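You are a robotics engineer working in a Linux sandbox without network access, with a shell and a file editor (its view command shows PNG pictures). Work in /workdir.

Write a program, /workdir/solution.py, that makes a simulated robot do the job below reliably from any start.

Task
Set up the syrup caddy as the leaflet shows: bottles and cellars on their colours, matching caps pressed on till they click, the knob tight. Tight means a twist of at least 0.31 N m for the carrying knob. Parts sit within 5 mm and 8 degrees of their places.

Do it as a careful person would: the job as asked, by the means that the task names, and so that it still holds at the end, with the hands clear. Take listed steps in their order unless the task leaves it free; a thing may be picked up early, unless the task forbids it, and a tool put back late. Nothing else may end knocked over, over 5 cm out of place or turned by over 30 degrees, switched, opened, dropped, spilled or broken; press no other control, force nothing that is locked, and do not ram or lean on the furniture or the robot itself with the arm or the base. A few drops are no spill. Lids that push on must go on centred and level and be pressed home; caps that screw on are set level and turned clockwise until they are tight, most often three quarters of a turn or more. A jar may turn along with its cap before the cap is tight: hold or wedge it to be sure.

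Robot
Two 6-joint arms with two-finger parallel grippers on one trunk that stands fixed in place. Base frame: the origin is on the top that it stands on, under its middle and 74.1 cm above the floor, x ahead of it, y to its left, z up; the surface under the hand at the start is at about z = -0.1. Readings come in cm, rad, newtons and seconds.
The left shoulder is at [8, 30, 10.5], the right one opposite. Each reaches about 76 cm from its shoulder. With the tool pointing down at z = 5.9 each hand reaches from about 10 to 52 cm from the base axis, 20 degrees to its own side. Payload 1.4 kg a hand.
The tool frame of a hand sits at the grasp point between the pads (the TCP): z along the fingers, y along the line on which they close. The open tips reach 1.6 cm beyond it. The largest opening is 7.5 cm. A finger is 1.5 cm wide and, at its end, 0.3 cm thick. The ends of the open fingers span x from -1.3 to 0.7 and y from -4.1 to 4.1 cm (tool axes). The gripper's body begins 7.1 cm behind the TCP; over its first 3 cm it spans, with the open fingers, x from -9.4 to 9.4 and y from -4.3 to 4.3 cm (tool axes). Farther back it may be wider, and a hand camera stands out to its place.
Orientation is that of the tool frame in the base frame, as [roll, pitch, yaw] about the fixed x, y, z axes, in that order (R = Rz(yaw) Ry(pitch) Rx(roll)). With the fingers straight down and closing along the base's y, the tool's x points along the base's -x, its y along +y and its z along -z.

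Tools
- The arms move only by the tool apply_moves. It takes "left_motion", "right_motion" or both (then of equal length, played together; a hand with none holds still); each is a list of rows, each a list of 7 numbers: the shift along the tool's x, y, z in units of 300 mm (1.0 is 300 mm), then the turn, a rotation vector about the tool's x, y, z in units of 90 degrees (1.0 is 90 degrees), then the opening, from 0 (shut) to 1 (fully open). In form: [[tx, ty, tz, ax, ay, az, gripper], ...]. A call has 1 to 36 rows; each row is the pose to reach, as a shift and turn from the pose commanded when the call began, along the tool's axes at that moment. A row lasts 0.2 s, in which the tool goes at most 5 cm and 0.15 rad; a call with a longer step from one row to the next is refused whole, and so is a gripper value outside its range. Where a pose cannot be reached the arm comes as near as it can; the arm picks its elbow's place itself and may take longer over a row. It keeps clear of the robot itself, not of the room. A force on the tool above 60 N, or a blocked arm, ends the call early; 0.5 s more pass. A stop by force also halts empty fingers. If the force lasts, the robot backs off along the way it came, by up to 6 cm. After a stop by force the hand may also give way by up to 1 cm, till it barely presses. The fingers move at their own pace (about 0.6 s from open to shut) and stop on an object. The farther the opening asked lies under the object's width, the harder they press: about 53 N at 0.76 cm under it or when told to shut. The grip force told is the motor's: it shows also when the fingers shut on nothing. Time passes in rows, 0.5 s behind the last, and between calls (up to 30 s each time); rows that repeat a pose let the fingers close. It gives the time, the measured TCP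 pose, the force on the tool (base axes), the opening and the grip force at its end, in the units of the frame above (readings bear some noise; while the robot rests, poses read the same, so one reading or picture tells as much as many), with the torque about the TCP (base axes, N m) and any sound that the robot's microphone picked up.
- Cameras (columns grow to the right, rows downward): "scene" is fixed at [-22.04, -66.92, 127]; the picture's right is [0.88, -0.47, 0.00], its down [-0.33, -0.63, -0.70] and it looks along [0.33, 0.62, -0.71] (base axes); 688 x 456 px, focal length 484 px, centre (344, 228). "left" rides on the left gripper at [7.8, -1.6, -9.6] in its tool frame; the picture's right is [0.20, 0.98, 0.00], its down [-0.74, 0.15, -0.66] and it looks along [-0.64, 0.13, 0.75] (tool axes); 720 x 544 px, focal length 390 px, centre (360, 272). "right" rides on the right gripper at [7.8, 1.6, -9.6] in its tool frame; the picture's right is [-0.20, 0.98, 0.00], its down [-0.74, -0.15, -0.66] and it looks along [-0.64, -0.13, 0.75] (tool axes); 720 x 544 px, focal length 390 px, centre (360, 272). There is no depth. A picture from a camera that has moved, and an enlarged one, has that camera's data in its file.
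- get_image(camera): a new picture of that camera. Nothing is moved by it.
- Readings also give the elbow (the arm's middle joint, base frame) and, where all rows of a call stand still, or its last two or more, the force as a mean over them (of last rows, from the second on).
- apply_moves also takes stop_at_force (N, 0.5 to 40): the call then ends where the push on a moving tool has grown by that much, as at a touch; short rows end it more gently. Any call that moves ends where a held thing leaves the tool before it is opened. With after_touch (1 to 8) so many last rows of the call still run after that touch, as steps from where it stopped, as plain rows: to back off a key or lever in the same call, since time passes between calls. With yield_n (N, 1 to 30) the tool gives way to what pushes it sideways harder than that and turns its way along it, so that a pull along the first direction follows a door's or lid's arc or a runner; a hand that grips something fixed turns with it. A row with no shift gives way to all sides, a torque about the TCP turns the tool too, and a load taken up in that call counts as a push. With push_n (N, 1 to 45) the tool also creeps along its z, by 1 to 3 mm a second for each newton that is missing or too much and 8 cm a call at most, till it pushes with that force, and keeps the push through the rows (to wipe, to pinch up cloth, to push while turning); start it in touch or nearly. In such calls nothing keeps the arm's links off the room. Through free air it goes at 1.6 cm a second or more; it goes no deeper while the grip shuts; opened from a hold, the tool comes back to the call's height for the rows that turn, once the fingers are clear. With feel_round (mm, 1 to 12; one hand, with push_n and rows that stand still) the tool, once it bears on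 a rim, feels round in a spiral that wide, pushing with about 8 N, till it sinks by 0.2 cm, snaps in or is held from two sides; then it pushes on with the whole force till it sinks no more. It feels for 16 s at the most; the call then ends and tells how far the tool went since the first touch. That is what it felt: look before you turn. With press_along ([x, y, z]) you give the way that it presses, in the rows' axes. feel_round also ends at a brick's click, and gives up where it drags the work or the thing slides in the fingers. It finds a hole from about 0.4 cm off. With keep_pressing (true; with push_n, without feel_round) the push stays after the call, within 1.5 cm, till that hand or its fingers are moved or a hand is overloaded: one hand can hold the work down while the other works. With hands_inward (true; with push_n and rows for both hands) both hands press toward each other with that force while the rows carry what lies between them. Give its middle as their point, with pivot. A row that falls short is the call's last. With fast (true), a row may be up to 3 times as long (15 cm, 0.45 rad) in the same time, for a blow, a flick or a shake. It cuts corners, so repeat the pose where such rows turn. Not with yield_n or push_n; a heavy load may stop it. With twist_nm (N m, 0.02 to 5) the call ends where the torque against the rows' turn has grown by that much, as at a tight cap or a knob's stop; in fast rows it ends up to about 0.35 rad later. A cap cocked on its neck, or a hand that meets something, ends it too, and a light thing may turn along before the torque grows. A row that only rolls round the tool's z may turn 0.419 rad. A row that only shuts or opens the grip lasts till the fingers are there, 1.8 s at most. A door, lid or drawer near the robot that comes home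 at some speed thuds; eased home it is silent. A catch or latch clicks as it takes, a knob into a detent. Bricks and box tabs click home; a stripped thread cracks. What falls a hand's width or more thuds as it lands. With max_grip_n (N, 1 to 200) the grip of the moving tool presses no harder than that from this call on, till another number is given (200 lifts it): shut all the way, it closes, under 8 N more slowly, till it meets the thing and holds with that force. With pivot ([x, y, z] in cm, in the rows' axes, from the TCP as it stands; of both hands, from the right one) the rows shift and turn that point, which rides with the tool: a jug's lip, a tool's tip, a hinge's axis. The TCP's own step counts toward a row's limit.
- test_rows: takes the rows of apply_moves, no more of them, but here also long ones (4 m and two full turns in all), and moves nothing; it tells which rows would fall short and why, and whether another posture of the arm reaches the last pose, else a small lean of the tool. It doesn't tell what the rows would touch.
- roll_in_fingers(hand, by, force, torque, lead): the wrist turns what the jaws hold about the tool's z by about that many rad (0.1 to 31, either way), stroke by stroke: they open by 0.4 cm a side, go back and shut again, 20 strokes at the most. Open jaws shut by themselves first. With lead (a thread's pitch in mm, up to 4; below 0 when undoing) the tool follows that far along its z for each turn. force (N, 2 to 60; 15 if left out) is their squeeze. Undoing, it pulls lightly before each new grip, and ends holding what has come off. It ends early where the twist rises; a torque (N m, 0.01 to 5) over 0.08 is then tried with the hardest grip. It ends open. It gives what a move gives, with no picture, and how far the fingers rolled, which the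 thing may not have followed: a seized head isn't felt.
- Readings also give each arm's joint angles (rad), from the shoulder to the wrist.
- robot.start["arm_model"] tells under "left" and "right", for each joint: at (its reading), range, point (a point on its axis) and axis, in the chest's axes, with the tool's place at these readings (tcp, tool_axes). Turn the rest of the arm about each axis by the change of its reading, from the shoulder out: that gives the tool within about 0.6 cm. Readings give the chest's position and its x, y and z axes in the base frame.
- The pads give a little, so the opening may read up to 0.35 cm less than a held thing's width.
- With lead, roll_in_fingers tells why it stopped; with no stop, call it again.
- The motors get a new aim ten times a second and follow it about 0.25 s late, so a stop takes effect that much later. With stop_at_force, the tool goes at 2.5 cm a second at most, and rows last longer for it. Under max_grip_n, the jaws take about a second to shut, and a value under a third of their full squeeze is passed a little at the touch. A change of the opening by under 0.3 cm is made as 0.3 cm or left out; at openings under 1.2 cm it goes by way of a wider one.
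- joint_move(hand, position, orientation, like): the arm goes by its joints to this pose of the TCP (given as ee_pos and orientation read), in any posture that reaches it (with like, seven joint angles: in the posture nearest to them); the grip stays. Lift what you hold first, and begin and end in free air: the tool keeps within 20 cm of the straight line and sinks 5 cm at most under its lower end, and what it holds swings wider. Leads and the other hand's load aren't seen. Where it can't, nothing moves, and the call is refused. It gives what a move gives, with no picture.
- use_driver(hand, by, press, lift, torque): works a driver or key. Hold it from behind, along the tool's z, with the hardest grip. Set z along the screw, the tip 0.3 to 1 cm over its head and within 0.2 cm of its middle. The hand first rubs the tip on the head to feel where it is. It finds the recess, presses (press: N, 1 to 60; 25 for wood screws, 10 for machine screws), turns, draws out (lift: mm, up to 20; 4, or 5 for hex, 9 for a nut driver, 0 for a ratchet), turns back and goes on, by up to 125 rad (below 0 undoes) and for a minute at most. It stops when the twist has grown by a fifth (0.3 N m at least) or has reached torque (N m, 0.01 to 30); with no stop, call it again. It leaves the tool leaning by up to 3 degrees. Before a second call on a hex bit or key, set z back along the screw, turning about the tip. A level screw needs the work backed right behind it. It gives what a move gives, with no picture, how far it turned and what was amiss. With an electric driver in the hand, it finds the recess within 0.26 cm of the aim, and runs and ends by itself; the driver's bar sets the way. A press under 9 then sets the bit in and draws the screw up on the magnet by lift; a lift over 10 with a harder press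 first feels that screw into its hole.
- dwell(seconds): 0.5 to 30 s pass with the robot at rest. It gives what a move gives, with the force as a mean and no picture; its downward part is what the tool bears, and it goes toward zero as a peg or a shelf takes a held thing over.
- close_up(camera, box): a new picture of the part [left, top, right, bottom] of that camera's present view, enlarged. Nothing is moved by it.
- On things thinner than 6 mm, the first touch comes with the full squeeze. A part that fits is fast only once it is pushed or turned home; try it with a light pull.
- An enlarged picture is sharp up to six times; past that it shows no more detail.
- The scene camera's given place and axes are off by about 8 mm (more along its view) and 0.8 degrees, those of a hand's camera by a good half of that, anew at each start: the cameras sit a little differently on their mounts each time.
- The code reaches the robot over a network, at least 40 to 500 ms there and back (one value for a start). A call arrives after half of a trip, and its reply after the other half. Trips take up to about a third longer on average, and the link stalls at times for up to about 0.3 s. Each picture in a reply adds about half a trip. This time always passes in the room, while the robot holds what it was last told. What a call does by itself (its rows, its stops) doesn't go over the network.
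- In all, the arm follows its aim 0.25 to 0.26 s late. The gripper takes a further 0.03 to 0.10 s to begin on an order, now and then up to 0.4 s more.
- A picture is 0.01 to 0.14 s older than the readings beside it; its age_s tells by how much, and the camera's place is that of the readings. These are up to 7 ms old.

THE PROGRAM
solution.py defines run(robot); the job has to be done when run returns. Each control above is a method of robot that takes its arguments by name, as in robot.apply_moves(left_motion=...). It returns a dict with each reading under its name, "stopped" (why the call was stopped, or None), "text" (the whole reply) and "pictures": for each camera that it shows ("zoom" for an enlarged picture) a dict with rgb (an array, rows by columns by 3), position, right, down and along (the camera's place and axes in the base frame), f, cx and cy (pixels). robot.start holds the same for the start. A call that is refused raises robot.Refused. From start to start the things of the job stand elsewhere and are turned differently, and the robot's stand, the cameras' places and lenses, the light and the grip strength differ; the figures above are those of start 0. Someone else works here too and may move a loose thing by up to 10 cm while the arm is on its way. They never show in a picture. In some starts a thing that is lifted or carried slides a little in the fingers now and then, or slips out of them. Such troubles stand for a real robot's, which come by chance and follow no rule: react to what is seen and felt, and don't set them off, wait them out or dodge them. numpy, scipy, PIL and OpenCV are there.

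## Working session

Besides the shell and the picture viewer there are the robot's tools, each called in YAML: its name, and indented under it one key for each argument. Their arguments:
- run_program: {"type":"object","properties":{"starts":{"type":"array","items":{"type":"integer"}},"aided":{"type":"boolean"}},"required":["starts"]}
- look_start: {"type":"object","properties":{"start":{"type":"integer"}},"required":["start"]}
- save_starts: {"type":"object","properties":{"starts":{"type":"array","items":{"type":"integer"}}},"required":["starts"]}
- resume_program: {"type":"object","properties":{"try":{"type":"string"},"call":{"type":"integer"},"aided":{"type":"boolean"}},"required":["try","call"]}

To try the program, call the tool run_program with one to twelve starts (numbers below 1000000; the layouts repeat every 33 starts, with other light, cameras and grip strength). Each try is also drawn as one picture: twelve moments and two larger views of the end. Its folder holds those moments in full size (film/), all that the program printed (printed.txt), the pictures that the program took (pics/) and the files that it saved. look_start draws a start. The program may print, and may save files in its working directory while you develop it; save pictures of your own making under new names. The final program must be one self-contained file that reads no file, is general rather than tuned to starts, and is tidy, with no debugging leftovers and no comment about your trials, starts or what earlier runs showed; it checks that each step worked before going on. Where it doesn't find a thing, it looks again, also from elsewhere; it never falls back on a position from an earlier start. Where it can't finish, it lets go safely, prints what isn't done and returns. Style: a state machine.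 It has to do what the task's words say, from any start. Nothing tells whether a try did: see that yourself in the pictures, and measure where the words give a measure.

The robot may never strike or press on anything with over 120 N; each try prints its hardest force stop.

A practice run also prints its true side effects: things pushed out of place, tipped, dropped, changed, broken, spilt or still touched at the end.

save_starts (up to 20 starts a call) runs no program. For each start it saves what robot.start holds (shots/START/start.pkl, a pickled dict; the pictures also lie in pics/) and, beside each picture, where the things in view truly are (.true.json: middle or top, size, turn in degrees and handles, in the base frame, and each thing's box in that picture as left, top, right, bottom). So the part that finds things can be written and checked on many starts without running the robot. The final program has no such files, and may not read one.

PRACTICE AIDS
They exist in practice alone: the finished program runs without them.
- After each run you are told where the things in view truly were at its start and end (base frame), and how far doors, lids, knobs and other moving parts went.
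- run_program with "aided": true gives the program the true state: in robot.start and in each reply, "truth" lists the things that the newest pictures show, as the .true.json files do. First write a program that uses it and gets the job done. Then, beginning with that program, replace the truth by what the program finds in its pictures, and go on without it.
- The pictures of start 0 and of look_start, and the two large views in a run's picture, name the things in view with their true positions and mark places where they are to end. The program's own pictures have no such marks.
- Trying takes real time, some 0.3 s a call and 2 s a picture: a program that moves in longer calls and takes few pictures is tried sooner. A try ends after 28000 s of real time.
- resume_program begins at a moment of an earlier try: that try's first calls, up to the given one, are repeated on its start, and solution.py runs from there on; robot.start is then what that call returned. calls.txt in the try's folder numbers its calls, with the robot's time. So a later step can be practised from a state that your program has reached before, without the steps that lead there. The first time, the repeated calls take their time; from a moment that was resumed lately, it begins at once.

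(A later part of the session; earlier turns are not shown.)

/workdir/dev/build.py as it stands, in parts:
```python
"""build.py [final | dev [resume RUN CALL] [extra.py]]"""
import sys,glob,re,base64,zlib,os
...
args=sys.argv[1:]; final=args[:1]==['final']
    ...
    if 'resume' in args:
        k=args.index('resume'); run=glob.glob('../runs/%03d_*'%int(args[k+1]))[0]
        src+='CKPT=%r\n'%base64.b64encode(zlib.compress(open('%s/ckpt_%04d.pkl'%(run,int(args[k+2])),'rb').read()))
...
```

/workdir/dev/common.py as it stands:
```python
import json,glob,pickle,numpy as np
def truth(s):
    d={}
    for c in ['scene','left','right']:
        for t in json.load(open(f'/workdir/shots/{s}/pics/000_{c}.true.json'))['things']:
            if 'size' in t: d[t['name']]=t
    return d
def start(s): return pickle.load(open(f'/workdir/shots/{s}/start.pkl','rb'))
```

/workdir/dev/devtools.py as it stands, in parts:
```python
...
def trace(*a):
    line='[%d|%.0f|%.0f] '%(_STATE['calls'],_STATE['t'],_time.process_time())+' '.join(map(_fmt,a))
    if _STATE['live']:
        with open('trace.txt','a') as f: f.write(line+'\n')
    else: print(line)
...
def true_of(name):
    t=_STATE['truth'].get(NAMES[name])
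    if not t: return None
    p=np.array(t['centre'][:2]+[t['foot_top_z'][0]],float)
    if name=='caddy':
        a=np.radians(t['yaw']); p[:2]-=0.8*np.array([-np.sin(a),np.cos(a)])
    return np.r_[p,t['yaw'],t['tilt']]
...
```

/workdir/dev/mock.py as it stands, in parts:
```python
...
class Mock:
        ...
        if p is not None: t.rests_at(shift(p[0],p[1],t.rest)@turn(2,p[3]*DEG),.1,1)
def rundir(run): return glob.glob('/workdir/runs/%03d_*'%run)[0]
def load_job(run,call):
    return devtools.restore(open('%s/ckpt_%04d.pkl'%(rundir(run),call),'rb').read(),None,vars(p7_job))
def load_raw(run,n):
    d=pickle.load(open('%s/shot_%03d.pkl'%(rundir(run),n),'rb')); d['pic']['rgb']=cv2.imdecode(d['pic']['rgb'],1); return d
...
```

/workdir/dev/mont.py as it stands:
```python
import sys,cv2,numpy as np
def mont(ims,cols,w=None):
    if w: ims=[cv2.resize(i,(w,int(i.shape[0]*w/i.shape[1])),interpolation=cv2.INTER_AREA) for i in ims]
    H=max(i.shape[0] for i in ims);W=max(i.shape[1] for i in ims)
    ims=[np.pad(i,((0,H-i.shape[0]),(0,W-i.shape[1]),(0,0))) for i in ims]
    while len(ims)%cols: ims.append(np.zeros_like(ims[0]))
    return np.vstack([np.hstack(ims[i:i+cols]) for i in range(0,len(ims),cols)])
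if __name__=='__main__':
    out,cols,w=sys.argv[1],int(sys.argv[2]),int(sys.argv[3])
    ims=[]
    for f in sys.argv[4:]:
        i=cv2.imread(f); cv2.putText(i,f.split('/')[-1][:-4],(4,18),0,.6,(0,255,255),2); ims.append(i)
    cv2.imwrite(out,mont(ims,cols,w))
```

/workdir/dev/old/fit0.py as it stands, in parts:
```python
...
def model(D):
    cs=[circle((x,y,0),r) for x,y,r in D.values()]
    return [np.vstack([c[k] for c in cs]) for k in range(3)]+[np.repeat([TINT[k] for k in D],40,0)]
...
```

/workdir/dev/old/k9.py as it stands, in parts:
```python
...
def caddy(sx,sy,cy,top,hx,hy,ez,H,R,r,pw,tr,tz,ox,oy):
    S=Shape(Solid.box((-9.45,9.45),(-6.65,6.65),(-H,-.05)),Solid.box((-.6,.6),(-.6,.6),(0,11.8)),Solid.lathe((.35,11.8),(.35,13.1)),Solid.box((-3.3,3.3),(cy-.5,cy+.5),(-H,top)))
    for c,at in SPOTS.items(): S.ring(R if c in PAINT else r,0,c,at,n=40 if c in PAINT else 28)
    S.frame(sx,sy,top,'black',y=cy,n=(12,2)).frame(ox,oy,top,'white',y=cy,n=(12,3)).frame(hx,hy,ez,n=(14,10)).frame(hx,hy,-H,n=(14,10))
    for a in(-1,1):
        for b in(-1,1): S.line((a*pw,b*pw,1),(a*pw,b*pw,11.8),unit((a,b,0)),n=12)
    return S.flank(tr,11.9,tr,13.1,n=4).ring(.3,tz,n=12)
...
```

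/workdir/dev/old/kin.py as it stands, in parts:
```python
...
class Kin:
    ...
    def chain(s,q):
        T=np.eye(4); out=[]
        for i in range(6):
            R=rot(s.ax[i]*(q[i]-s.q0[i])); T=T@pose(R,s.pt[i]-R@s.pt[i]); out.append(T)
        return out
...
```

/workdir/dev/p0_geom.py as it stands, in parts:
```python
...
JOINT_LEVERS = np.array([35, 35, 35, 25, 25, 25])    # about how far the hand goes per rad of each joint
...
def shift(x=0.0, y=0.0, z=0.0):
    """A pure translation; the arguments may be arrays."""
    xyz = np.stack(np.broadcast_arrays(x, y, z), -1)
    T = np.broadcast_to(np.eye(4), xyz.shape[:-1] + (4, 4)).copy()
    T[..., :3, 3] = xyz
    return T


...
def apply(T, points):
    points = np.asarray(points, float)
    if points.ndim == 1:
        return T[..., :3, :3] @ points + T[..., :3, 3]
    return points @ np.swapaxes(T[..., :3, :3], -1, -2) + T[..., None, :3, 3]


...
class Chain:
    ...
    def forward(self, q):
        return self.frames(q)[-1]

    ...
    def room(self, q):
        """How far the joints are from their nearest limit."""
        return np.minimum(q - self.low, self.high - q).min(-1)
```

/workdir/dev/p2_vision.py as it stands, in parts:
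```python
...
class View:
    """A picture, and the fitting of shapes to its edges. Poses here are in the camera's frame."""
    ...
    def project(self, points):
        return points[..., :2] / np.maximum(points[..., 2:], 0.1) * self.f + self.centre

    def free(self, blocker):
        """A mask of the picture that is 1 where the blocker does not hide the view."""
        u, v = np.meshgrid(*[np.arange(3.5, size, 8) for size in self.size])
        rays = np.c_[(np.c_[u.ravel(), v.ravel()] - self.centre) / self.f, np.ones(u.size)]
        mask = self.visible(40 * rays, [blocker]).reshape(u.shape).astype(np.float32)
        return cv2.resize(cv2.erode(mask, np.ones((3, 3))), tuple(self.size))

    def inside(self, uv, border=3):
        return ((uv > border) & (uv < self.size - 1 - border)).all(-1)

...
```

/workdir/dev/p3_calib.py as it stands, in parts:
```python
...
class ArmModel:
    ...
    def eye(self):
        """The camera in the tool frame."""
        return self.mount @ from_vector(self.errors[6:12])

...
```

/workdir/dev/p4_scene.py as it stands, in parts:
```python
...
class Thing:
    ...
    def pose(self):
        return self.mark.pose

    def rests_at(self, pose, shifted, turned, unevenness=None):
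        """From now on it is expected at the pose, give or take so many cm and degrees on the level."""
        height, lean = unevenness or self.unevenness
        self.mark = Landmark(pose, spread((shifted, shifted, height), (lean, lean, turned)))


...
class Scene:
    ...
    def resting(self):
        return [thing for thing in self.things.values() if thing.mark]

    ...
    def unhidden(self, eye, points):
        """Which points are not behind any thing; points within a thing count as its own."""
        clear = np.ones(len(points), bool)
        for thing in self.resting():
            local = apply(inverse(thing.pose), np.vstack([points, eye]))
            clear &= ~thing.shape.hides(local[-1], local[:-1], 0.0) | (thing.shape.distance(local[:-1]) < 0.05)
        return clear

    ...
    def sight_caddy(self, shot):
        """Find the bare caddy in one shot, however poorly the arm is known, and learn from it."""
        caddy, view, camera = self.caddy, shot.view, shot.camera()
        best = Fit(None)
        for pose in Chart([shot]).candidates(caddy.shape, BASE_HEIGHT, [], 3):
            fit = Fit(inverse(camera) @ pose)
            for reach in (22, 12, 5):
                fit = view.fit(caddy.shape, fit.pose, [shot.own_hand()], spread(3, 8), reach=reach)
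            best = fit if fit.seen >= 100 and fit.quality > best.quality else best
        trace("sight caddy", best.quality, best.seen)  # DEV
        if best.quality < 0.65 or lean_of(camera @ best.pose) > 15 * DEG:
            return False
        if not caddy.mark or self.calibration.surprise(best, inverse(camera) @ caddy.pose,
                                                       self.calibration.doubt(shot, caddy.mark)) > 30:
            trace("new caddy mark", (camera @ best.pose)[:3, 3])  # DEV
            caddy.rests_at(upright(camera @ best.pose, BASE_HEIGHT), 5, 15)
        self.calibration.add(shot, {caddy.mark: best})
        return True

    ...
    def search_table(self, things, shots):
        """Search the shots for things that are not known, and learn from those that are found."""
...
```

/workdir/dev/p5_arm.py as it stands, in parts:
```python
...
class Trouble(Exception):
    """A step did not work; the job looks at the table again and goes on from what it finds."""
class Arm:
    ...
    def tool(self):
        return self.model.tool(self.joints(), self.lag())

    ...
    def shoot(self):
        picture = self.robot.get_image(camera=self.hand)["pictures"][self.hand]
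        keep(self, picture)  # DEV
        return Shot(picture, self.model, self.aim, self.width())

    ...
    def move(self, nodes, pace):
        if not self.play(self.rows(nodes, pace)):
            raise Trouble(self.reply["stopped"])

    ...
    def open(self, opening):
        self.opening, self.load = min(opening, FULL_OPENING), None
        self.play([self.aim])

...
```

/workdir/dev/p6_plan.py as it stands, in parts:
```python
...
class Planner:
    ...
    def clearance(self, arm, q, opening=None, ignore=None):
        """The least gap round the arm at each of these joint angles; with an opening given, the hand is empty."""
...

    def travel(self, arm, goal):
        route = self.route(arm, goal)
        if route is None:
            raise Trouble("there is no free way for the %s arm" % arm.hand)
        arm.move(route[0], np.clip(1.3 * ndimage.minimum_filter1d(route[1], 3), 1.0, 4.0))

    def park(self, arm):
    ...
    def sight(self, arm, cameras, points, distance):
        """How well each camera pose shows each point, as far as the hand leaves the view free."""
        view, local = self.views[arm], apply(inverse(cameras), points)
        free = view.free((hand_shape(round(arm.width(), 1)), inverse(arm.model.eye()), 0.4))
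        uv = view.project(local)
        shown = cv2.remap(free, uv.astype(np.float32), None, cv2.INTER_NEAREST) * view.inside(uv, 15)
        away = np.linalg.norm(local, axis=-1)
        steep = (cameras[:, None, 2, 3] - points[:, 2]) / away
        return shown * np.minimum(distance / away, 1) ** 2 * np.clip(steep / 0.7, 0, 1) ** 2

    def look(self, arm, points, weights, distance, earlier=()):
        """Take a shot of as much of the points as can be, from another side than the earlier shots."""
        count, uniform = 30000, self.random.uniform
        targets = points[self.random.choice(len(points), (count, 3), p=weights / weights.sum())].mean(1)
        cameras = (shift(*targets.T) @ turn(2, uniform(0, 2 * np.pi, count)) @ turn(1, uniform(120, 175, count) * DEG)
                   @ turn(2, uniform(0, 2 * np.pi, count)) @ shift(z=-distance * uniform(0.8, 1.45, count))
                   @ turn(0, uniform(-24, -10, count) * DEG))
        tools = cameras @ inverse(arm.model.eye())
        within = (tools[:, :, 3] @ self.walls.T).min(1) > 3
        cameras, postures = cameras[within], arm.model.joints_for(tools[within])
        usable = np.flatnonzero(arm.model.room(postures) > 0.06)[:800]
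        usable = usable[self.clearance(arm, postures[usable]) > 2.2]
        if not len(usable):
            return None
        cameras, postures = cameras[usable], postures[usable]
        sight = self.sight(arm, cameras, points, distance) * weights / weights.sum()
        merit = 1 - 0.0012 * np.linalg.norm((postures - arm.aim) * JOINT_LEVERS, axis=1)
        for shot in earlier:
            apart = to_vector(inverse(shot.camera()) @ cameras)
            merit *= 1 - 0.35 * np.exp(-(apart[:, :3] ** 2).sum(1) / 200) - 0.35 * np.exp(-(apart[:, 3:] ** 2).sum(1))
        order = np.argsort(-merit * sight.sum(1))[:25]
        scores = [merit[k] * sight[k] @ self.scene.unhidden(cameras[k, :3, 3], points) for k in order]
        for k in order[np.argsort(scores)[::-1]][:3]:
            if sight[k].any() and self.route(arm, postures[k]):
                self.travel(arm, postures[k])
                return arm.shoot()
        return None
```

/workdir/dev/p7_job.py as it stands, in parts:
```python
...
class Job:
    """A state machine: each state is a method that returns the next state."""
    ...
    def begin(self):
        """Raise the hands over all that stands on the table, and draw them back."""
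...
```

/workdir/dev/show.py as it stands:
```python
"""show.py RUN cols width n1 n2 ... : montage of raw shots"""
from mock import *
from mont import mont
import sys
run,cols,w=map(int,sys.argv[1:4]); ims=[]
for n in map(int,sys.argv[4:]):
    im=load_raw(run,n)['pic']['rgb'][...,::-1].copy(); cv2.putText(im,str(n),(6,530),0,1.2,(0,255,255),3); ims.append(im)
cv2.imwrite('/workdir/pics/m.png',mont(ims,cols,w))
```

run_program:
  starts: [0,5,6,8,17,18,36,47]
  aided: true

```text
start 0: the program ran to its end; ended at 154 s after 58 calls; force stops 0; side effects: none; picture: runs/012_start0/film.png
truly, at the start (base frame, cm): syrup caddy base middle [25.6, 1.6, 7.2], turned 27.0 degrees; maple syrup bottle middle [45.4, 19.2, 5.1], turned -89.0 degrees; cherry syrup bottle middle [45.1, 33.2, 5.1], turned -89.0 degrees; blueberry syrup bottle middle [45.2, 26.2, 5.1], turned -89.0 degrees; apple syrup bottle middle [38.9, 29.5, 5.1], turned -89.0 degrees; small salt cellar middle [25.0, 35.2, 4.0], turned -60.0 degrees; small pepper cellar middle [38.5, 35.6, 4.0], turned -45.0 degrees; guide plate middle [43.3, -23.8, 2.8], turned -86.0 degrees; hotcake sign middle [26.4, -29.6, 4.1], turned -86.0 degrees; yellow pour cap middle [33.1, 32.9, 2.0], turned -89.0 degrees; red pour cap middle [33.4, 18.9, 2.0], turned -89.0 degrees; blue pour cap middle [25.3, 24.9, 2.0], turned 60.0 degrees; green pour cap middle [24.7, 18.2, 2.0], turned 149.0 degrees; carrying knob middle [32.5, -31.1, 2.3], turned -86.0 degrees; grey drying tray middle [36.2, 26.0, 0.5], turned -89.0 degrees; brown drying tray middle [36.5, -24.3, 0.7], turned -86.0 degrees
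truly, at the end (base frame, cm): syrup caddy base middle [25.6, 1.6, 7.2], turned 27.0 degrees; maple syrup bottle middle [45.4, 19.2, 5.1], turned -89.0 degrees; cherry syrup bottle middle [45.1, 33.2, 5.1], turned -89.0 degrees; blueberry syrup bottle middle [45.2, 26.2, 5.1], turned -89.0 degrees; apple syrup bottle middle [38.9, 29.5, 5.1], turned -89.0 degrees; small salt cellar middle [25.0, 35.2, 4.0], turned -60.0 degrees; small pepper cellar middle [38.5, 35.6, 4.0], turned -45.0 degrees; guide plate middle [43.3, -23.8, 2.8], turned -86.0 degrees; short spacer middle [27.5, -21.6, 1.6], turned -152.0 degrees; hotcake sign middle [26.4, -29.6, 4.1], turned -86.0 degrees; yellow pour cap middle [33.1, 32.9, 2.0], turned -89.0 degrees; red pour cap middle [33.4, 18.9, 2.0], turned -89.0 degrees; blue pour cap middle [25.3, 24.9, 2.0], turned 60.0 degrees; green pour cap middle [24.7, 18.2, 2.0], turned 149.0 degrees; carrying knob middle [32.5, -31.1, 2.3], turned -86.0 degrees; teal t-shirt middle [29.9, -48.3, 2.1], its own corners (two of the hem, then the upper outer ends) [[27.5, -43.4, 0.2], [30.5, -48.7, 0.1], [23.8, -51.8, 0.0], [41.3, -43.7, 0.1]], the middle of its top edge [33.6, -52.8, 0.1], 22% lying open

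start 5: the program ran to its end; ended at 138 s after 55 calls; force stops 0; side effects: none; picture: runs/012_start5/film.png
truly, at the start (base frame, cm): syrup caddy base middle [21.0, 12.6, 6.5], turned -173.0 degrees; maple syrup bottle middle [35.8, 31.8, 4.4], turned -76.0 degrees; cherry syrup bottle middle [32.3, 45.4, 4.4], turned -76.0 degrees; blueberry syrup bottle middle [34.0, 38.6, 4.4], turned -76.0 degrees; apple syrup bottle middle [27.1, 40.4, 4.4], turned -76.0 degrees; small salt cellar middle [14.3, 34.2, 3.3], turned 89.0 degrees; small pepper cellar middle [22.7, 29.7, 3.3], turned 41.0 degrees; guide plate middle [39.7, -4.3, 2.1], turned -79.0 degrees; short spacer middle [26.9, -6.9, 0.9], turned 54.0 degrees; long spacer middle [29.8, -12.5, 2.7], turned -159.0 degrees; hotcake sign middle [28.3, -19.2, 3.4], turned -76.0 degrees; yellow pour cap middle [18.5, 44.1, 1.3], turned 134.0 degrees; red pour cap middle [16.9, 24.7, 1.3], turned -73.0 degrees; blue pour cap middle [12.3, 42.4, 1.3], turned -101.0 degrees; green pour cap middle [19.7, 37.0, 1.3], turned -54.0 degrees; carrying knob middle [34.1, -21.5, 1.6], turned 26.0 degrees
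truly, at the end (base frame, cm): syrup caddy base middle [21.0, 12.6, 6.5], turned -173.0 degrees; maple syrup bottle middle [35.8, 31.8, 4.4], turned -76.0 degrees; cherry syrup bottle middle [32.3, 45.4, 4.4], turned -76.0 degrees; blueberry syrup bottle middle [34.0, 38.6, 4.4], turned -76.0 degrees; apple syrup bottle middle [27.1, 40.4, 4.4], turned -76.0 degrees; small salt cellar middle [14.3, 34.2, 3.3], turned 89.0 degrees; small pepper cellar middle [22.7, 29.7, 3.3], turned 41.0 degrees; guide plate middle [39.7, -4.3, 2.1], turned -79.0 degrees; yellow pour cap middle [18.5, 44.1, 1.3], turned 134.0 degrees; blue pour cap middle [12.3, 42.4, 1.3], turned -101.0 degrees; green pour cap middle [19.7, 37.0, 1.3], turned -54.0 degrees; carrying knob middle [34.1, -21.5, 1.6], turned 26.0 degrees; grey drying tray middle [25.3, 36.4, -0.2], turned -76.0 degrees; teal t-shirt middle [35.9, -37.5, 1.4], its own corners (two of the hem, then the upper outer ends) [[32.4, -33.2, -0.5], [36.6, -37.7, -0.6], [30.7, -42.2, -0.7], [46.0, -30.4, -0.6]], the middle of its top edge [40.4, -41.0, -0.6], 22% lying open; syrup caddy leaflet middle [54.6, 18.6, 12.5], turned -76.0 degrees; brown drying tray middle [37.5, -12.3, 0.0], turned -76.0 degrees

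start 6: the program ran to its end; ended at 169 s after 60 calls; force stops 0; side effects: none; picture: runs/012_start6/film.png
truly, at the start (base frame, cm): syrup caddy base middle [38.7, 6.4, 7.1], turned 86.0 degrees; maple syrup bottle middle [41.4, 25.7, 5.1], turned -81.0 degrees; cherry syrup bottle middle [39.3, 39.6, 5.1], turned -81.0 degrees; blueberry syrup bottle middle [40.3, 32.7, 5.1], turned -81.0 degrees; apple syrup bottle middle [33.6, 35.1, 5.1], turned -81.0 degrees; small salt cellar middle [20.3, 30.4, 4.0], turned 95.0 degrees; small pepper cellar middle [23.6, 24.6, 4.0], turned 13.0 degrees; guide plate middle [51.5, -24.0, 2.7], turned 105.0 degrees; short spacer middle [38.1, -13.5, 1.6], turned 23.0 degrees; long spacer middle [31.5, -21.9, 3.3], turned 77.0 degrees; hotcake sign middle [28.2, -23.1, 4.0], turned -83.0 degrees; yellow pour cap middle [27.4, 37.7, 1.9], turned -81.0 degrees; red pour cap middle [29.6, 23.9, 1.9], turned -81.0 degrees; blue pour cap middle [22.4, 36.5, 1.9], turned -80.0 degrees; green pour cap middle [35.0, 27.8, 1.9], turned -81.0 degrees; carrying knob middle [33.4, -26.8, 2.2], turned 87.0 degrees
truly, at the end (base frame, cm): syrup caddy base middle [38.7, 6.4, 7.1], turned 86.0 degrees; maple syrup bottle middle [41.4, 25.7, 5.1], turned -81.0 degrees; cherry syrup bottle middle [39.3, 39.6, 5.1], turned -81.0 degrees; blueberry syrup bottle middle [40.3, 32.7, 5.1], turned -81.0 degrees; apple syrup bottle middle [33.6, 35.1, 5.1], turned -81.0 degrees; small salt cellar middle [20.3, 30.4, 4.0], turned 95.0 degrees; small pepper cellar middle [23.6, 24.6, 4.0], turned 13.0 degrees; guide plate middle [51.5, -24.0, 2.7], turned 105.0 degrees; short spacer middle [38.1, -13.5, 1.6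], turned 23.0 degrees; long spacer middle [31.5, -21.9, 3.3], turned 77.0 degrees; hotcake sign middle [28.2, -23.1, 4.0], turned -83.0 degrees; yellow pour cap middle [27.4, 37.7, 1.9], turned -81.0 degrees; red pour cap middle [29.6, 23.9, 1.9], turned -81.0 degrees; blue pour cap middle [22.4, 36.5, 1.9], turned -80.0 degrees; green pour cap middle [35.0, 27.8, 1.9], turned -81.0 degrees; carrying knob middle [33.4, -26.8, 2.2], turned 87.0 degrees

start 8: the program ran to its end; ended at 153 s after 55 calls; force stops 0; side effects: none; picture: runs/012_start8/film.png
truly, at the start (base frame, cm): syrup caddy base middle [37.8, 9.6, 6.9], turned 20.0 degrees; maple syrup bottle middle [44.0, 26.9, 4.9], turned -82.0 degrees; cherry syrup bottle middle [42.0, 40.8, 4.9], turned -82.0 degrees; blueberry syrup bottle middle [44.6, 34.3, 4.9], turned 95.0 degrees; apple syrup bottle middle [36.3, 36.4, 4.9], turned -82.0 degrees; small salt cellar middle [23.6, 35.1, 3.8], turned -82.0 degrees; small pepper cellar middle [24.8, 27.2, 3.8], turned -82.0 degrees; guide plate middle [47.9, -15.0, 2.6], turned -82.0 degrees; short spacer middle [37.9, -15.6, 1.4], turned 48.0 degrees; long spacer middle [29.3, -13.1, 3.1], turned -95.0 degrees; hotcake sign middle [31.4, -21.9, 3.8], turned -82.0 degrees; yellow pour cap middle [30.1, 39.0, 1.7], turned -82.0 degrees; red pour cap middle [26.2, 22.1, 1.7], turned 107.0 degrees; blue pour cap middle [31.1, 32.1, 1.7], turned -82.0 degrees; green pour cap middle [32.8, 26.0, 1.7], turned 18.0 degrees; carrying knob middle [37.7, -23.0, 2.0], turned -82.0 degrees
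truly, at the end (base frame, cm): syrup caddy base middle [37.8, 9.6, 6.9], turned 20.0 degrees; maple syrup bottle middle [44.0, 26.9, 4.9], turned -82.0 degrees; cherry syrup bottle middle [42.0, 40.8, 4.9], turned -82.0 degrees; blueberry syrup bottle middle [44.6, 34.3, 4.9], turned 95.0 degrees; apple syrup bottle middle [36.3, 36.4, 4.9], turned -82.0 degrees; small salt cellar middle [23.6, 35.1, 3.8], turned -82.0 degrees; small pepper cellar middle [24.8, 27.2, 3.8], turned -82.0 degrees; guide plate middle [47.9, -15.0, 2.6], turned -82.0 degrees; short spacer middle [37.9, -15.6, 1.4], turned 48.0 degrees; long spacer middle [29.3, -13.1, 3.1], turned -95.0 degrees; hotcake sign middle [31.4, -21.9, 3.8], turned -82.0 degrees; yellow pour cap middle [30.1, 39.0, 1.7], turned -82.0 degrees; red pour cap middle [26.2, 22.1, 1.7], turned 107.0 degrees; blue pour cap middle [31.1, 32.1, 1.7], turned -82.0 degrees; green pour cap middle [32.8, 26.0, 1.7], turned 18.0 degrees; carrying knob middle [37.7, -23.0, 2.0], turned -82.0 degrees

start 17: the program ran to its end; ended at 136 s after 52 calls; force stops 0; side effects: none; picture: runs/012_start17/film.png
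truly, at the start (base frame, cm): syrup caddy base middle [29.4, 4.0, 6.6], turned -105.0 degrees; maple syrup bottle middle [41.7, 21.1, 4.5], turned -91.0 degrees; cherry syrup bottle middle [42.0, 35.1, 4.5], turned -91.0 degrees; blueberry syrup bottle middle [41.8, 28.1, 4.5], turned -91.0 degrees; apple syrup bottle middle [35.6, 31.7, 4.5], turned -91.0 degrees; small salt cellar middle [24.7, 36.0, 3.4], turned 34.0 degrees; small pepper cellar middle [29.0, 19.4, 3.4], turned 118.0 degrees; guide plate middle [39.5, -26.7, 2.2], turned 1.0 degrees; short spacer middle [29.5, -14.0, 1.0], turned 135.0 degrees; long spacer middle [20.0, -15.6, 2.8], turned 43.0 degrees; hotcake sign middle [20.6, -26.9, 3.5], turned -89.0 degrees; yellow pour cap middle [30.0, 35.4, 1.4], turned -91.0 degrees; red pour cap middle [21.7, 30.1, 1.4], turned -149.0 degrees; blue pour cap middle [27.5, 26.4, 1.4], turned -3.0 degrees; green pour cap middle [35.8, 19.7, 1.4], turned -171.0 degrees; carrying knob middle [26.6, -28.8, 1.7], turned -89.0 degrees
truly, at the end (base frame, cm): syrup caddy base middle [29.4, 4.0, 6.6], turned -105.0 degrees; maple syrup bottle middle [41.7, 21.1, 4.5], turned -91.0 degrees; cherry syrup bottle middle [42.0, 35.1, 4.5], turned -91.0 degrees; blueberry syrup bottle middle [41.8, 28.1, 4.5], turned -91.0 degrees; apple syrup bottle middle [35.6, 31.7, 4.5], turned -91.0 degrees; small salt cellar middle [24.7, 36.0, 3.4], turned 34.0 degrees; small pepper cellar middle [29.0, 19.4, 3.4], turned 118.0 degrees; guide plate middle [39.5, -26.7, 2.2], turned 1.0 degrees; short spacer middle [29.5, -14.0, 1.0], turned 135.0 degrees; hotcake sign middle [20.6, -26.9, 3.5], turned -89.0 degrees; yellow pour cap middle [30.0, 35.4, 1.4], turned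 -91.0 degrees; red pour cap middle [21.7, 30.1, 1.4], turned -149.0 degrees; blue pour cap middle [27.5, 26.4, 1.4], turned -3.0 degrees; green pour cap middle [35.8, 19.7, 1.4], turned -171.0 degrees; carrying knob middle [26.6, -28.8, 1.7], turned -89.0 degrees; teal t-shirt middle [23.1, -45.7, 1.5], its own corners (two of the hem, then the upper outer ends) [[20.9, -40.6, -0.4], [23.7, -46.1, -0.5], [16.9, -48.8, -0.6], [34.7, -41.6, -0.5]], the middle of its top edge [26.5, -50.3, -0.5], 22% lying open

start 18: the program crashed; ended at 71 s after 31 calls; force stops 0; side effects: none; picture: runs/012_start18/film.png
truly, at the start (base frame, cm): syrup caddy base middle [23.0, -23.2, 7.1], turned -113.0 degrees; maple syrup bottle middle [44.7, -10.9, 5.0], turned -103.0 degrees; cherry syrup bottle middle [47.9, 2.7, 5.0], turned -103.0 degrees; blueberry syrup bottle middle [46.3, -4.1, 5.0], turned -103.0 degrees; apple syrup bottle middle [40.9, 0.7, 5.0], turned -103.0 degrees; small salt cellar middle [29.5, 6.2, 3.9], turned 31.0 degrees; small pepper cellar middle [28.7, -3.3, 3.9], turned -136.0 degrees; guide plate middle [32.8, -50.7, 2.7], turned -104.0 degrees; short spacer middle [23.3, -42.6, 1.5], turned 11.0 degrees; long spacer middle [18.0, -56.3, 3.3], turned -151.0 degrees; hotcake sign middle [14.9, -50.9, 4.0], turned -104.0 degrees; yellow pour cap middle [36.2, 5.4, 1.9], turned -103.0 degrees; red pour cap middle [33.0, -8.2, 1.9], turned -103.0 degrees; blue pour cap middle [34.6, -1.4, 1.9], turned -103.0 degrees; green pour cap middle [39.5, -6.6, 1.9], turned -103.0 degrees; red napkin middle [39.4, 25.4, 1.3], its own corners [[36.5, 29.1, -0.1], [30.6, 21.6, 1.2], [34.2, 11.9, 0.0], [52.5, 30.2, -0.1]], 37% lying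 open
truly, at the end (base frame, cm): syrup caddy base middle [23.0, -23.2, 7.1], turned -113.0 degrees; maple syrup bottle middle [44.7, -10.9, 5.0], turned -103.0 degrees; cherry syrup bottle middle [47.9, 2.7, 5.0], turned -103.0 degrees; blueberry syrup bottle middle [46.3, -4.1, 5.0], turned -103.0 degrees; apple syrup bottle middle [40.9, 0.7, 5.0], turned -103.0 degrees; small salt cellar middle [29.5, 6.2, 3.9], turned 31.0 degrees; small pepper cellar middle [28.7, -3.3, 3.9], turned -136.0 degrees; guide plate middle [32.8, -50.7, 2.7], turned -104.0 degrees; short spacer middle [23.3, -42.6, 1.5], turned 11.0 degrees; long spacer middle [18.0, -56.3, 3.3], turned -151.0 degrees; hotcake sign middle [14.9, -50.9, 4.0], turned -104.0 degrees; yellow pour cap middle [36.2, 5.4, 1.9], turned -103.0 degrees; red pour cap middle [33.0, -8.2, 1.9], turned -103.0 degrees; blue pour cap middle [34.6, -1.4, 1.9], turned -103.0 degrees; green pour cap middle [39.5, -6.6, 1.9], turned -103.0 degrees; carrying knob middle [17.2, -40.8, 2.2], turned 138.0 degrees
Traceback (most recent call last):
  File "solution.py", line 1505, in run
    try: experiment(job,label)
         ~~~~~~~~~~^^^^^^^^^^^
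  File "solution.py", line 1499, in experiment
    def experiment(job,label): job.work(getattr(job,label))
                               ~~~~~~~~^^^^^^^^^^^^^^^^^^^^
  File "solution.py", line 1363, in work
    state = state()
  File "solution.py", line 1400, in calibrate
    raise Trouble("the caddy's base is out of sight")
<run_path>.Trouble: the caddy's base is out of sight

start 36: the program ran to its end; ended at 128 s after 53 calls; force stops 0; side effects: none; picture: runs/012_start36/film.png
truly, at the start (base frame, cm): syrup caddy base middle [32.2, -0.9, 6.4], turned 86.0 degrees; maple syrup bottle middle [44.1, 14.4, 4.3], turned -98.0 degrees; cherry syrup bottle middle [46.0, 28.3, 4.3], turned -98.0 degrees; blueberry syrup bottle middle [45.1, 21.3, 4.3], turned -98.0 degrees; apple syrup bottle middle [39.3, 25.6, 4.3], turned -98.0 degrees; small pepper cellar middle [25.8, 15.0, 3.2], turned -165.0 degrees; guide plate middle [36.5, -26.9, 2.0], turned -98.0 degrees; short spacer middle [18.4, -22.7, 0.8], turned 68.0 degrees; long spacer middle [24.1, -17.2, 2.6], turned 112.0 degrees; yellow pour cap middle [34.1, 29.8, 1.2], turned -98.0 degrees; red pour cap middle [24.6, 21.5, 1.2], turned -71.0 degrees; blue pour cap middle [33.2, 22.9, 1.2], turned -98.0 degrees; green pour cap middle [38.6, 18.1, 1.2], turned -98.0 degrees; grey drying tray middle [36.1, 22.5, -0.3], turned -98.0 degrees; brown drying tray middle [29.8, -26.0, -0.1], turned -98.0 degrees; red napkin middle [34.7, 50.1, 0.6], its own corners [[31.4, 53.4, -0.8], [26.4, 45.4, 0.5], [30.9, 36.1, -0.7], [47.2, 56.2, -0.8]], 37% lying open
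truly, at the end (base frame, cm): syrup caddy base middle [32.2, -0.9, 6.4], turned 86.0 degrees; maple syrup bottle middle [44.1, 14.4, 4.3], turned -98.0 degrees; cherry syrup bottle middle [46.0, 28.3, 4.3], turned -98.0 degrees; blueberry syrup bottle middle [45.1, 21.3, 4.3], turned -98.0 degrees; apple syrup bottle middle [39.3, 25.6, 4.3], turned -98.0 degrees; small salt cellar middle [26.7, 27.8, 3.2], turned -98.0 degrees; small pepper cellar middle [25.8, 15.0, 3.2], turned -165.0 degrees; guide plate middle [36.5, -26.9, 2.0], turned -98.0 degrees; short spacer middle [18.4, -22.7, 0.8], turned 68.0 degrees; hotcake sign middle [18.8, -29.0, 3.3], turned -98.0 degrees; yellow pour cap middle [34.1, 29.8, 1.2], turned -98.0 degrees; red pour cap middle [24.6, 21.5, 1.2], turned -71.0 degrees; blue pour cap middle [33.2, 22.9, 1.2], turned -98.0 degrees; green pour cap middle [38.6, 18.1, 1.2], turned -98.0 degrees; carrying knob middle [23.1, -29.8, 1.5], turned -88.0 degrees; teal t-shirt middle [18.4, -49.8, 1.3], its own corners (two of the hem, then the upper outer ends) [[16.8, -44.5, -0.6], [19.0, -50.3, -0.7], [11.9, -52.2, -0.8], [30.4, -47.0, -0.7]], the middle of its top edge [21.3, -54.8, -0.7], 22% lying open

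start 47: the program ran to its end; ended at 146 s after 57 calls; force stops 0; side effects: none; picture: runs/012_start47/film.png
truly, at the start (base frame, cm): syrup caddy base middle [41.4, -1.1, 6.3], turned 97.0 degrees; maple syrup bottle middle [47.8, 16.2, 4.3], turned -94.0 degrees; cherry syrup bottle middle [48.8, 30.2, 4.3], turned -94.0 degrees; blueberry syrup bottle middle [48.3, 23.2, 4.3], turned -94.0 degrees; apple syrup bottle middle [42.2, 27.1, 4.3], turned -94.0 degrees; small salt cellar middle [30.8, 27.4, 3.2], turned -161.0 degrees; small pepper cellar middle [30.9, 22.2, 3.2], turned 80.0 degrees; guide plate middle [42.8, -25.5, 2.0], turned -94.0 degrees; hotcake sign middle [25.2, -28.8, 3.2], turned -94.0 degrees; yellow pour cap middle [36.8, 31.0, 1.1], turned -94.0 degrees; red pour cap middle [31.6, 15.4, 1.1], turned -92.0 degrees; blue pour cap middle [36.3, 24.0, 1.1], turned -94.0 degrees; green pour cap middle [42.0, 19.6, 1.1], turned -94.0 degrees; carrying knob middle [29.5, -34.3, 1.4], turned 140.0 degrees; grey drying tray middle [39.3, 23.8, -0.4], turned -94.0 degrees; brown drying tray middle [36.0, -25.1, -0.1], turned -94.0 degrees
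truly, at the end (base frame, cm): syrup caddy base middle [41.4, -1.1, 6.3], turned 97.0 degrees; maple syrup bottle middle [47.8, 16.2, 4.3], turned -94.0 degrees; cherry syrup bottle middle [48.8, 30.2, 4.3], turned -94.0 degrees; blueberry syrup bottle middle [48.3, 23.2, 4.3], turned -94.0 degrees; apple syrup bottle middle [42.2, 27.1, 4.3], turned -94.0 degrees; small salt cellar middle [30.8, 27.4, 3.2], turned -161.0 degrees; small pepper cellar middle [30.9, 22.2, 3.2], turned 80.0 degrees; guide plate middle [42.8, -25.5, 2.0], turned -94.0 degrees; hotcake sign middle [25.2, -28.8, 3.2], turned -94.0 degrees; yellow pour cap middle [36.8, 31.0, 1.1], turned -94.0 degrees; red pour cap middle [31.6, 15.4, 1.1], turned -92.0 degrees; blue pour cap middle [36.3, 24.0, 1.1], turned -94.0 degrees; green pour cap middle [42.0, 19.6, 1.1], turned -94.0 degrees; carrying knob middle [29.5, -34.3, 1.4], turned 140.0 degrees; teal t-shirt middle [26.3, -49.6, 1.2], its own corners (two of the hem, then the upper outer ends) [[24.3, -44.4, -0.6], [26.8, -50.1, -0.8], [19.9, -52.5, -0.8], [38.0, -46.0, -0.8]], the middle of its top edge [29.5, -54.4, -0.8], 22% lying open; grey drying tray middle [39.3, 23.8, -0.4], turned -94.0 degrees
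```

```bash
cd /workdir/runs; for d in 01[2-9]_*; do echo $d $(grep "sight caddy\|new caddy\|heard\|Trouble" $d/trace.txt | sed 's/^\[[^]]*\] //; s/sight caddy//' | tr '\n' ';'); done
```

```text
012_start0 0.94 235;new caddy mark [25.73 1.7 1.23]; 0.92 265; 0.97 274; 0.96 276; 0.97 271; 0.85 262; 0.96 268; 0.97 262; 0.98 269; 0.95 268;
012_start17 0.96 268;new caddy mark [28.37 3.94 0.74]; 0.90 239; 0.91 281; 0.96 269; 0.88 268; 0.87 274; 0.85 270; 0.93 265; 0.82 266; 0.89 261;
012_start18 0.29 210; 0.89 229;new caddy mark [ 21.34 -24.89 3.45]; 0.96 260; 0.90 259; 0.99 244; 0.89 266; raise Trouble("the caddy's base is out of sight");<run_path>.Trouble: the caddy's base is out of sight;
012_start36 0.96 269;new caddy mark [32. -1.67 1.05]; 0.94 271; 0.96 265; 0.93 269; 0.95 269; 0.96 276; 0.90 270; 0.85 247; 0.98 260; 0.96 268;
012_start47 0.95 194;new caddy mark [40.52 -3.03 1.8 ]; 0.92 270; 0.96 262; 0.96 274; 0.98 262; 0.93 246; 0.91 269; 0.92 266; 0.92 271; 0.92 274;
012_start5 0.81 181;new caddy mark [20.62 12.49 -0.07]; 0.91 277; 0.91 231; 0.78 256; 0.88 207; 0.89 280; 0.92 271; 0.85 274; 0.92 264; 0.85 268;
012_start6 0.28 171; 0.98 169;new caddy mark [39.99 4.66 2.3 ]; 0.94 263; 0.97 273; 0.97 250; 0.95 280; 0.90 268; 0.95 272; 0.94 273; 0.94 251; 0.88 268;
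012_start8 0.96 163;new caddy mark [38.03 11.12 -0.01]; 0.95 264; 0.97 280; 0.93 265; 0.99 272; 0.99 268; 0.95 276; 0.96 274; 0.95 261; 0.96 280;
```

```bash
cd /workdir/dev; head -30 ../runs/012_start18/trace.txt | tail -18 | cut -c1-100
python - <<'EOF'
p='mock.py'; s=open(p).read()
s=s.replace("def rundir(run): return glob.glob('/workdir/runs/%03d_*'%run)[0]","""def rundir(run):
    a,_,b=str(run).partition(':'); return glob.glob('/workdir/runs/%03d_start%s'%(int(a),b or '*'))[0]""")
open(p,'w').write(s)
p='show.py'; s=open(p).read()
s=s.replace("run,cols,w=map(int,sys.argv[1:4])","run=sys.argv[1]; cols,w=map(int,sys.argv[2:4])")
open(p,'w').write(s)
p='build.py'; s=open(p).read()
s=s.replace("run=glob.glob('../runs/%03d_*'%int(args[k+1]))[0]","a,_,b=args[k+1].partition(':'); run=glob.glob('../runs/%03d_start%s'%(int(a),b or '*'))[0]")
open(p,'w').write(s)
EOF
cat > t1.py <<'EOF'
from mock import *
r=Mock(18); j=Job(r); j.begin(); j.scene.caddy.rests_at(shift(22,-23,1.2),.1,1)
for a in j.arms: print(a.aim,a.tool()[:3,3],j.planner.clearance(a,a.aim))
a=j.arms[1]; P=j.planner
oc=P.clearance
def c(*x,**k):
    t=time.time(); g=oc(*x,**k); print('clear',np.shape(g),np.sort(np.ravel(g))[[0,-1]],(g>2.2).sum(),round(time.time()-t,3)); return g
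P.clearance=c
marks=np.vstack(j.scene.caddy.shape.edges)[::3, :3]
print(P.look(a,apply(j.scene.caddy.pose,marks),np.ones(len(marks)),26))
EOF
cd /tmp/o; python /workdir/dev/t1.py | head -30
```

```text
[18|38|5] sight caddy 0.99 244
[20|42|5] shot 6 left
[20|42|6] sight caddy 0.89 266
[22|47|6] shot 7 left
[24|54|7] shot 8 left
[26|58|7] shot 9 left
[28|64|7] shot 10 left
[30|67|7] shot 11 left
[31|71|7] Traceback (most recent call last):
  File "solution.py", line 1505, in run
    try: experiment(job,label)
         ~~~~~~~~~~^^^^^^^^^^^
  File "solution.py", line 1499, in experiment
    def experiment(job,label): job.work(getattr(job,label))
                               ~~~~~~~~^^^^^^^^^^^^^^^^^^^^
  File "solution.py", line 1363, in work
    state = state()
  File "solution.py", line 1400, in calibrate
[ 0.17 -0.44  1.74  1.4  -0.   -0.  ] [24.26 33.27 23.17] 4.0
[-0.35 -0.44  1.74  1.4   0.    0.  ] [ 23.41 -36.45  23.16] 3.67659067740572
clear (9,) [0.03 3.4 ] 3 0.004
clear (2,) [2.43 3.68] 2 0.003
clear (35,) [2.43 4.  ] 35 0.006
clear (2,) [2.43 3.68] 2 0.003
clear (35,) [2.43 4.  ] 35 0.006
[0|13|1] shot 1 right
<p3_calib.Shot object at 0x7ff96d0fc1a0>
```

```bash
cd /workdir/dev; python - <<'EOF'
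p='p6_plan.py'; s=open(p).read()
a=s.index('    def look(self'); 
s=s[:a]+'''    def look(self, arm, points, weights, distance, earlier=()):
        """Take a shot of as much of the points as can be, from another side than the earlier shots."""
        postures = self.random.uniform((-1.9, -1.2, 0.5, 0.6, -1.0, -1.9), (1.9, 1.0, 2.6, 1.45, 1.0, 1.9), (90000, 6))
        tools = arm.chain.forward(postures + arm.model.errors[:6])
        within = ((tools[:, :, 3] @ self.walls.T).min(1) > 3.5) & (np.abs(tools[:, 2, 3] - 19) < 11)
        postures, cameras = postures[within], tools[within] @ arm.model.mount
        merit = 1 - 0.0012 * np.linalg.norm((postures - arm.aim) * JOINT_LEVERS, axis=1)
        for shot in earlier:
            apart = (cameras - shot.camera()) ** 2
            merit *= 1 - 0.35 * (np.exp(-apart[:, :, 3].sum(1) / 200) + np.exp(-apart[:, :, :3].sum((1, 2)) / 2))
        some = points[self.random.choice(len(points), 24, p=weights / weights.sum())]
        order = np.argsort(-merit * self.sight(arm, cameras, some, distance).sum(1))[:300]
        order = order[(self.clearance(arm, postures[order]) > 2.2) & (arm.model.room(postures[order]) > 0.03)][:25]
        cameras = arm.model.tool(postures[order]) @ arm.model.eye()
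        scores = [merit[k] * (sight * self.scene.unhidden(camera[:3, 3], points)) @ weights
                  for k, camera, sight in zip(order, cameras, self.sight(arm, cameras, points, distance))]
        for k in np.argsort(scores)[::-1][:3]:
            if scores[k] > 0 and self.try_travel(arm, postures[order[k]]):
                return arm.shoot()
        return None
'''
s=s.replace('''    def travel(self, arm, goal):
        route = self.route(arm, goal)
        if route is None:
            raise Trouble("there is no free way for the %s arm" % arm.hand)
        arm.move(route[0], np.clip(1.3 * ndimage.minimum_filter1d(route[1], 3), 1.0, 4.0))
''','''    def try_travel(self, arm, goal):
        route = self.route(arm, goal)
        if route:
            arm.move(route[0], np.clip(1.3 * ndimage.minimum_filter1d(route[1], 3), 1.0, 4.0))
        return bool(route)

    def travel(self, arm, goal):
        if not self.try_travel(arm, goal):
            raise Trouble("there is no free way for the %s arm" % arm.hand)
''')
s=s.replace('''        uv = view.project(local)
        shown = cv2.remap(free, uv.astype(np.float32), None, cv2.INTER_NEAREST) * view.inside(uv, 15)
''','''        uv = np.clip(view.project(local), 0, view.size - 1).astype(int)
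        shown = free[uv[..., 1], uv[..., 0]] * view.inside(uv, 15)
''')
open(p,'w').write(s)
EOF
cd /tmp/o; python /workdir/dev/t1.py | head -30
cat > /workdir/dev/t2.py <<'EOF'
from mock import *
import sys,os
def survey_state(run):
    d=rundir(run); call=[int(l[1:].split('|')[0]) for l in open(d+'/trace.txt') if '===== survey' in l][0]
    job,_=load_job(run,call)
    for k,s in enumerate(job.shots):
        raw=load_raw(run,k+1); s.view=View(raw['pic']); s.n=k+1
    return job
def compare(scene):
    P=[(t,true_of(t.name)) for t in scene.resting()]; P=[(t,p) for t,p in P if p is not None]
    A=np.array([t.pose[:2,3] for t,p in P])@[1,1j]; B=np.array([p[:2] for t,p in P])@[1,1j]; ok=abs(A-B)<2.5
    r=np.sum((B[ok]-B[ok].mean())*np.conj(A[ok]-A[ok].mean())); r/=abs(r); e=abs((A-A[ok].mean())*r+B[ok].mean()-B)
    print('   missing',[n for n,t in scene.things.items() if not t.mark],'wrong',[(t.name,round(x,2)) for (t,p),x in zip(P,e) if x>.3],'median err %.2f'%np.median(e))
    return lambda p: (lambda z:np.array([z.real,z.imag]))((p[0]+1j*p[1]-B[ok].mean())/r+A[ok].mean())
if __name__=='__main__':
  lines=[]; builtins.trace=lambda *a: lines.append(a)
  for run in sys.argv[1:]:
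    job=survey_state(run); lines.clear(); t=time.time(); job.scene.search_table([t for t in job.scene.things.values() if not t.mark],job.shots)
    print(run,'%.0fs'%(time.time()-t),' '.join('%s:%s'%(''.join(w[:3] for w in a[1].split()),'/'.join('%.2f'%x for x in sorted([r[0] for r in a[2]])[::-1][:2])) for a in lines if a[0]=='find'),[np.round(a[1]) for a in lines if a[0]=='cellars'])
    compare(job.scene)
EOF
(python /workdir/dev/t2.py 11 12:0 12:5 12:6 > a.txt &  python /workdir/dev/t2.py 12:8 12:17 12:36 12:47 > b.txt; wait); cat a.txt b.txt
```

```text
[ 0.17 -0.44  1.74  1.4  -0.   -0.  ] [24.26 33.27 23.17] 4.0
[-0.35 -0.44  1.74  1.4   0.    0.  ] [ 23.41 -36.45  23.16] 3.67659067740572
clear (300,) [-6.22  4.  ] 158 0.035
clear (2,) [2.9  3.68] 2 0.003
clear (20,) [2.9 4. ] 20 0.004
[0|12|1] shot 1 right
<p3_calib.Shot object at 0x7fcc64488050>
11 39s guipla:0.86/0.33 redcap:0.83/0.44 yelcap:0.78/0.24 grecap:0.70/0.21 blucap:0.71/0.17 redbot:0.66/0.13 yelbot:0.75/0.15 grebot:0.46/0.00 blubot:0.75/0.21 kno:0.84/0.18 sig:0.22/0.17 shospa:0.77/0.29 lonspa:0.74/0.26 blacel:0.64/0.59 whicel:0.59/0.27 [array([ 87., 113.], dtype=float32)]
   missing ['green bottle', 'sign'] wrong [] median err 0.06
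12:0 38s guipla:0.86/0.31 redcap:0.86/0.42 yelcap:0.86/0.39 grecap:0.68/0.27 blucap:0.73/0.37 redbot:0.50/0.00 yelbot:0.77/0.29 grebot:0.57/0.00 blubot:0.72/0.06 kno:0.82/0.17 sig:0.18/0.00 shospa:0.73/0.26 lonspa:0.77/0.21 blacel:0.66/0.65 whicel:0.65/0.26 [array([ 39., 117.], dtype=float32)]
   missing ['red bottle', 'sign'] wrong [] median err 0.09
12:5 36s guipla:0.86/0.26 redcap:0.72/0.51 yelcap:0.69/0.17 grecap:0.52/0.27 blucap:0.42/0.28 redbot:0.44/0.00 yelbot:0.68/0.10 grebot:0.53/0.11 blubot:0.65/0.00 kno:0.69/0.15 sig:0.12/0.11 shospa:0.70/0.22 lonspa:0.67/0.27 blacel:0.61/0.23 whicel:0.23/0.23 [array([], dtype=float64)]
   missing ['blue cap', 'red bottle', 'sign', 'black cellar', 'white cellar'] wrong [] median err 0.07
12:6 37s guipla:0.80/0.22 redcap:0.81/0.36 yelcap:0.76/0.38 grecap:0.79/0.17 blucap:0.65/0.33 redbot:0.54/0.00 yelbot:0.71/0.15 grebot:0.52/0.00 blubot:0.59/0.13 kno:0.68/0.09 sig:0.20/0.15 shospa:0.82/0.26 lonspa:0.77/0.26 blacel:0.69/0.60 whicel:0.61/0.23 [array([ 74., 116.], dtype=float32)]
   missing ['sign'] wrong [] median err 0.10
12:8 41s guipla:0.86/0.29 redcap:0.74/0.49 yelcap:0.75/0.17 grecap:0.76/0.15 blucap:0.81/0.59 redbot:0.55/0.00 yelbot:0.65/0.00 grebot:0.46/0.00 blubot:0.65/0.00 kno:0.82/0.26 sig:0.28/0.17 shospa:0.76/0.30 lonspa:0.77/0.26 blacel:0.59/0.57 whicel:0.57/0.26 [array([ 70., 126.], dtype=float32)]
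   missing ['green bottle', 'sign'] wrong [] median err 0.07
12:17 42s guipla:0.88/0.26 redcap:0.80/0.41 yelcap:0.80/0.25 grecap:0.78/0.34 blucap:0.67/0.26 redbot:0.49/0.12 yelbot:0.76/0.11 grebot:0.54/0.00 blubot:0.64/0.00 kno:0.85/0.21 sig:0.35/0.24 shospa:0.81/0.27 lonspa:0.81/0.25 blacel:0.66/0.63 whicel:0.63/0.27 [array([ 68., 131.], dtype=float32)]
   missing ['red bottle', 'sign'] wrong [] median err 0.09
12:36 37s guipla:0.86/0.30 redcap:0.73/0.46 yelcap:0.85/0.66 grecap:0.78/0.29 blucap:0.79/0.24 redbot:0.47/0.15 yelbot:0.71/0.00 grebot:0.54/0.00 blubot:0.66/0.14 kno:0.85/0.16 sig:0.81/0.57 shospa:0.66/0.26 lonspa:0.75/0.23 blacel:0.63/0.60 whicel:0.60/0.21 [array([ 63., 144.], dtype=float32)]
   missing ['red bottle'] wrong [] median err 0.06
12:47 37s guipla:0.85/0.33 redcap:0.84/0.27 yelcap:0.79/0.18 grecap:0.78/0.16 blucap:0.79/0.36 redbot:0.54/0.14 yelbot:0.75/0.23 grebot:0.56/0.00 blubot:0.68/0.19 kno:0.72/0.24 sig:0.20/0.17 shospa:0.79/0.29 lonspa:0.77/0.28 blacel:0.63/0.61 whicel:0.61/0.24 [array([ 76., 114.], dtype=float32)]
   missing ['sign'] wrong [] median err 0.08
```

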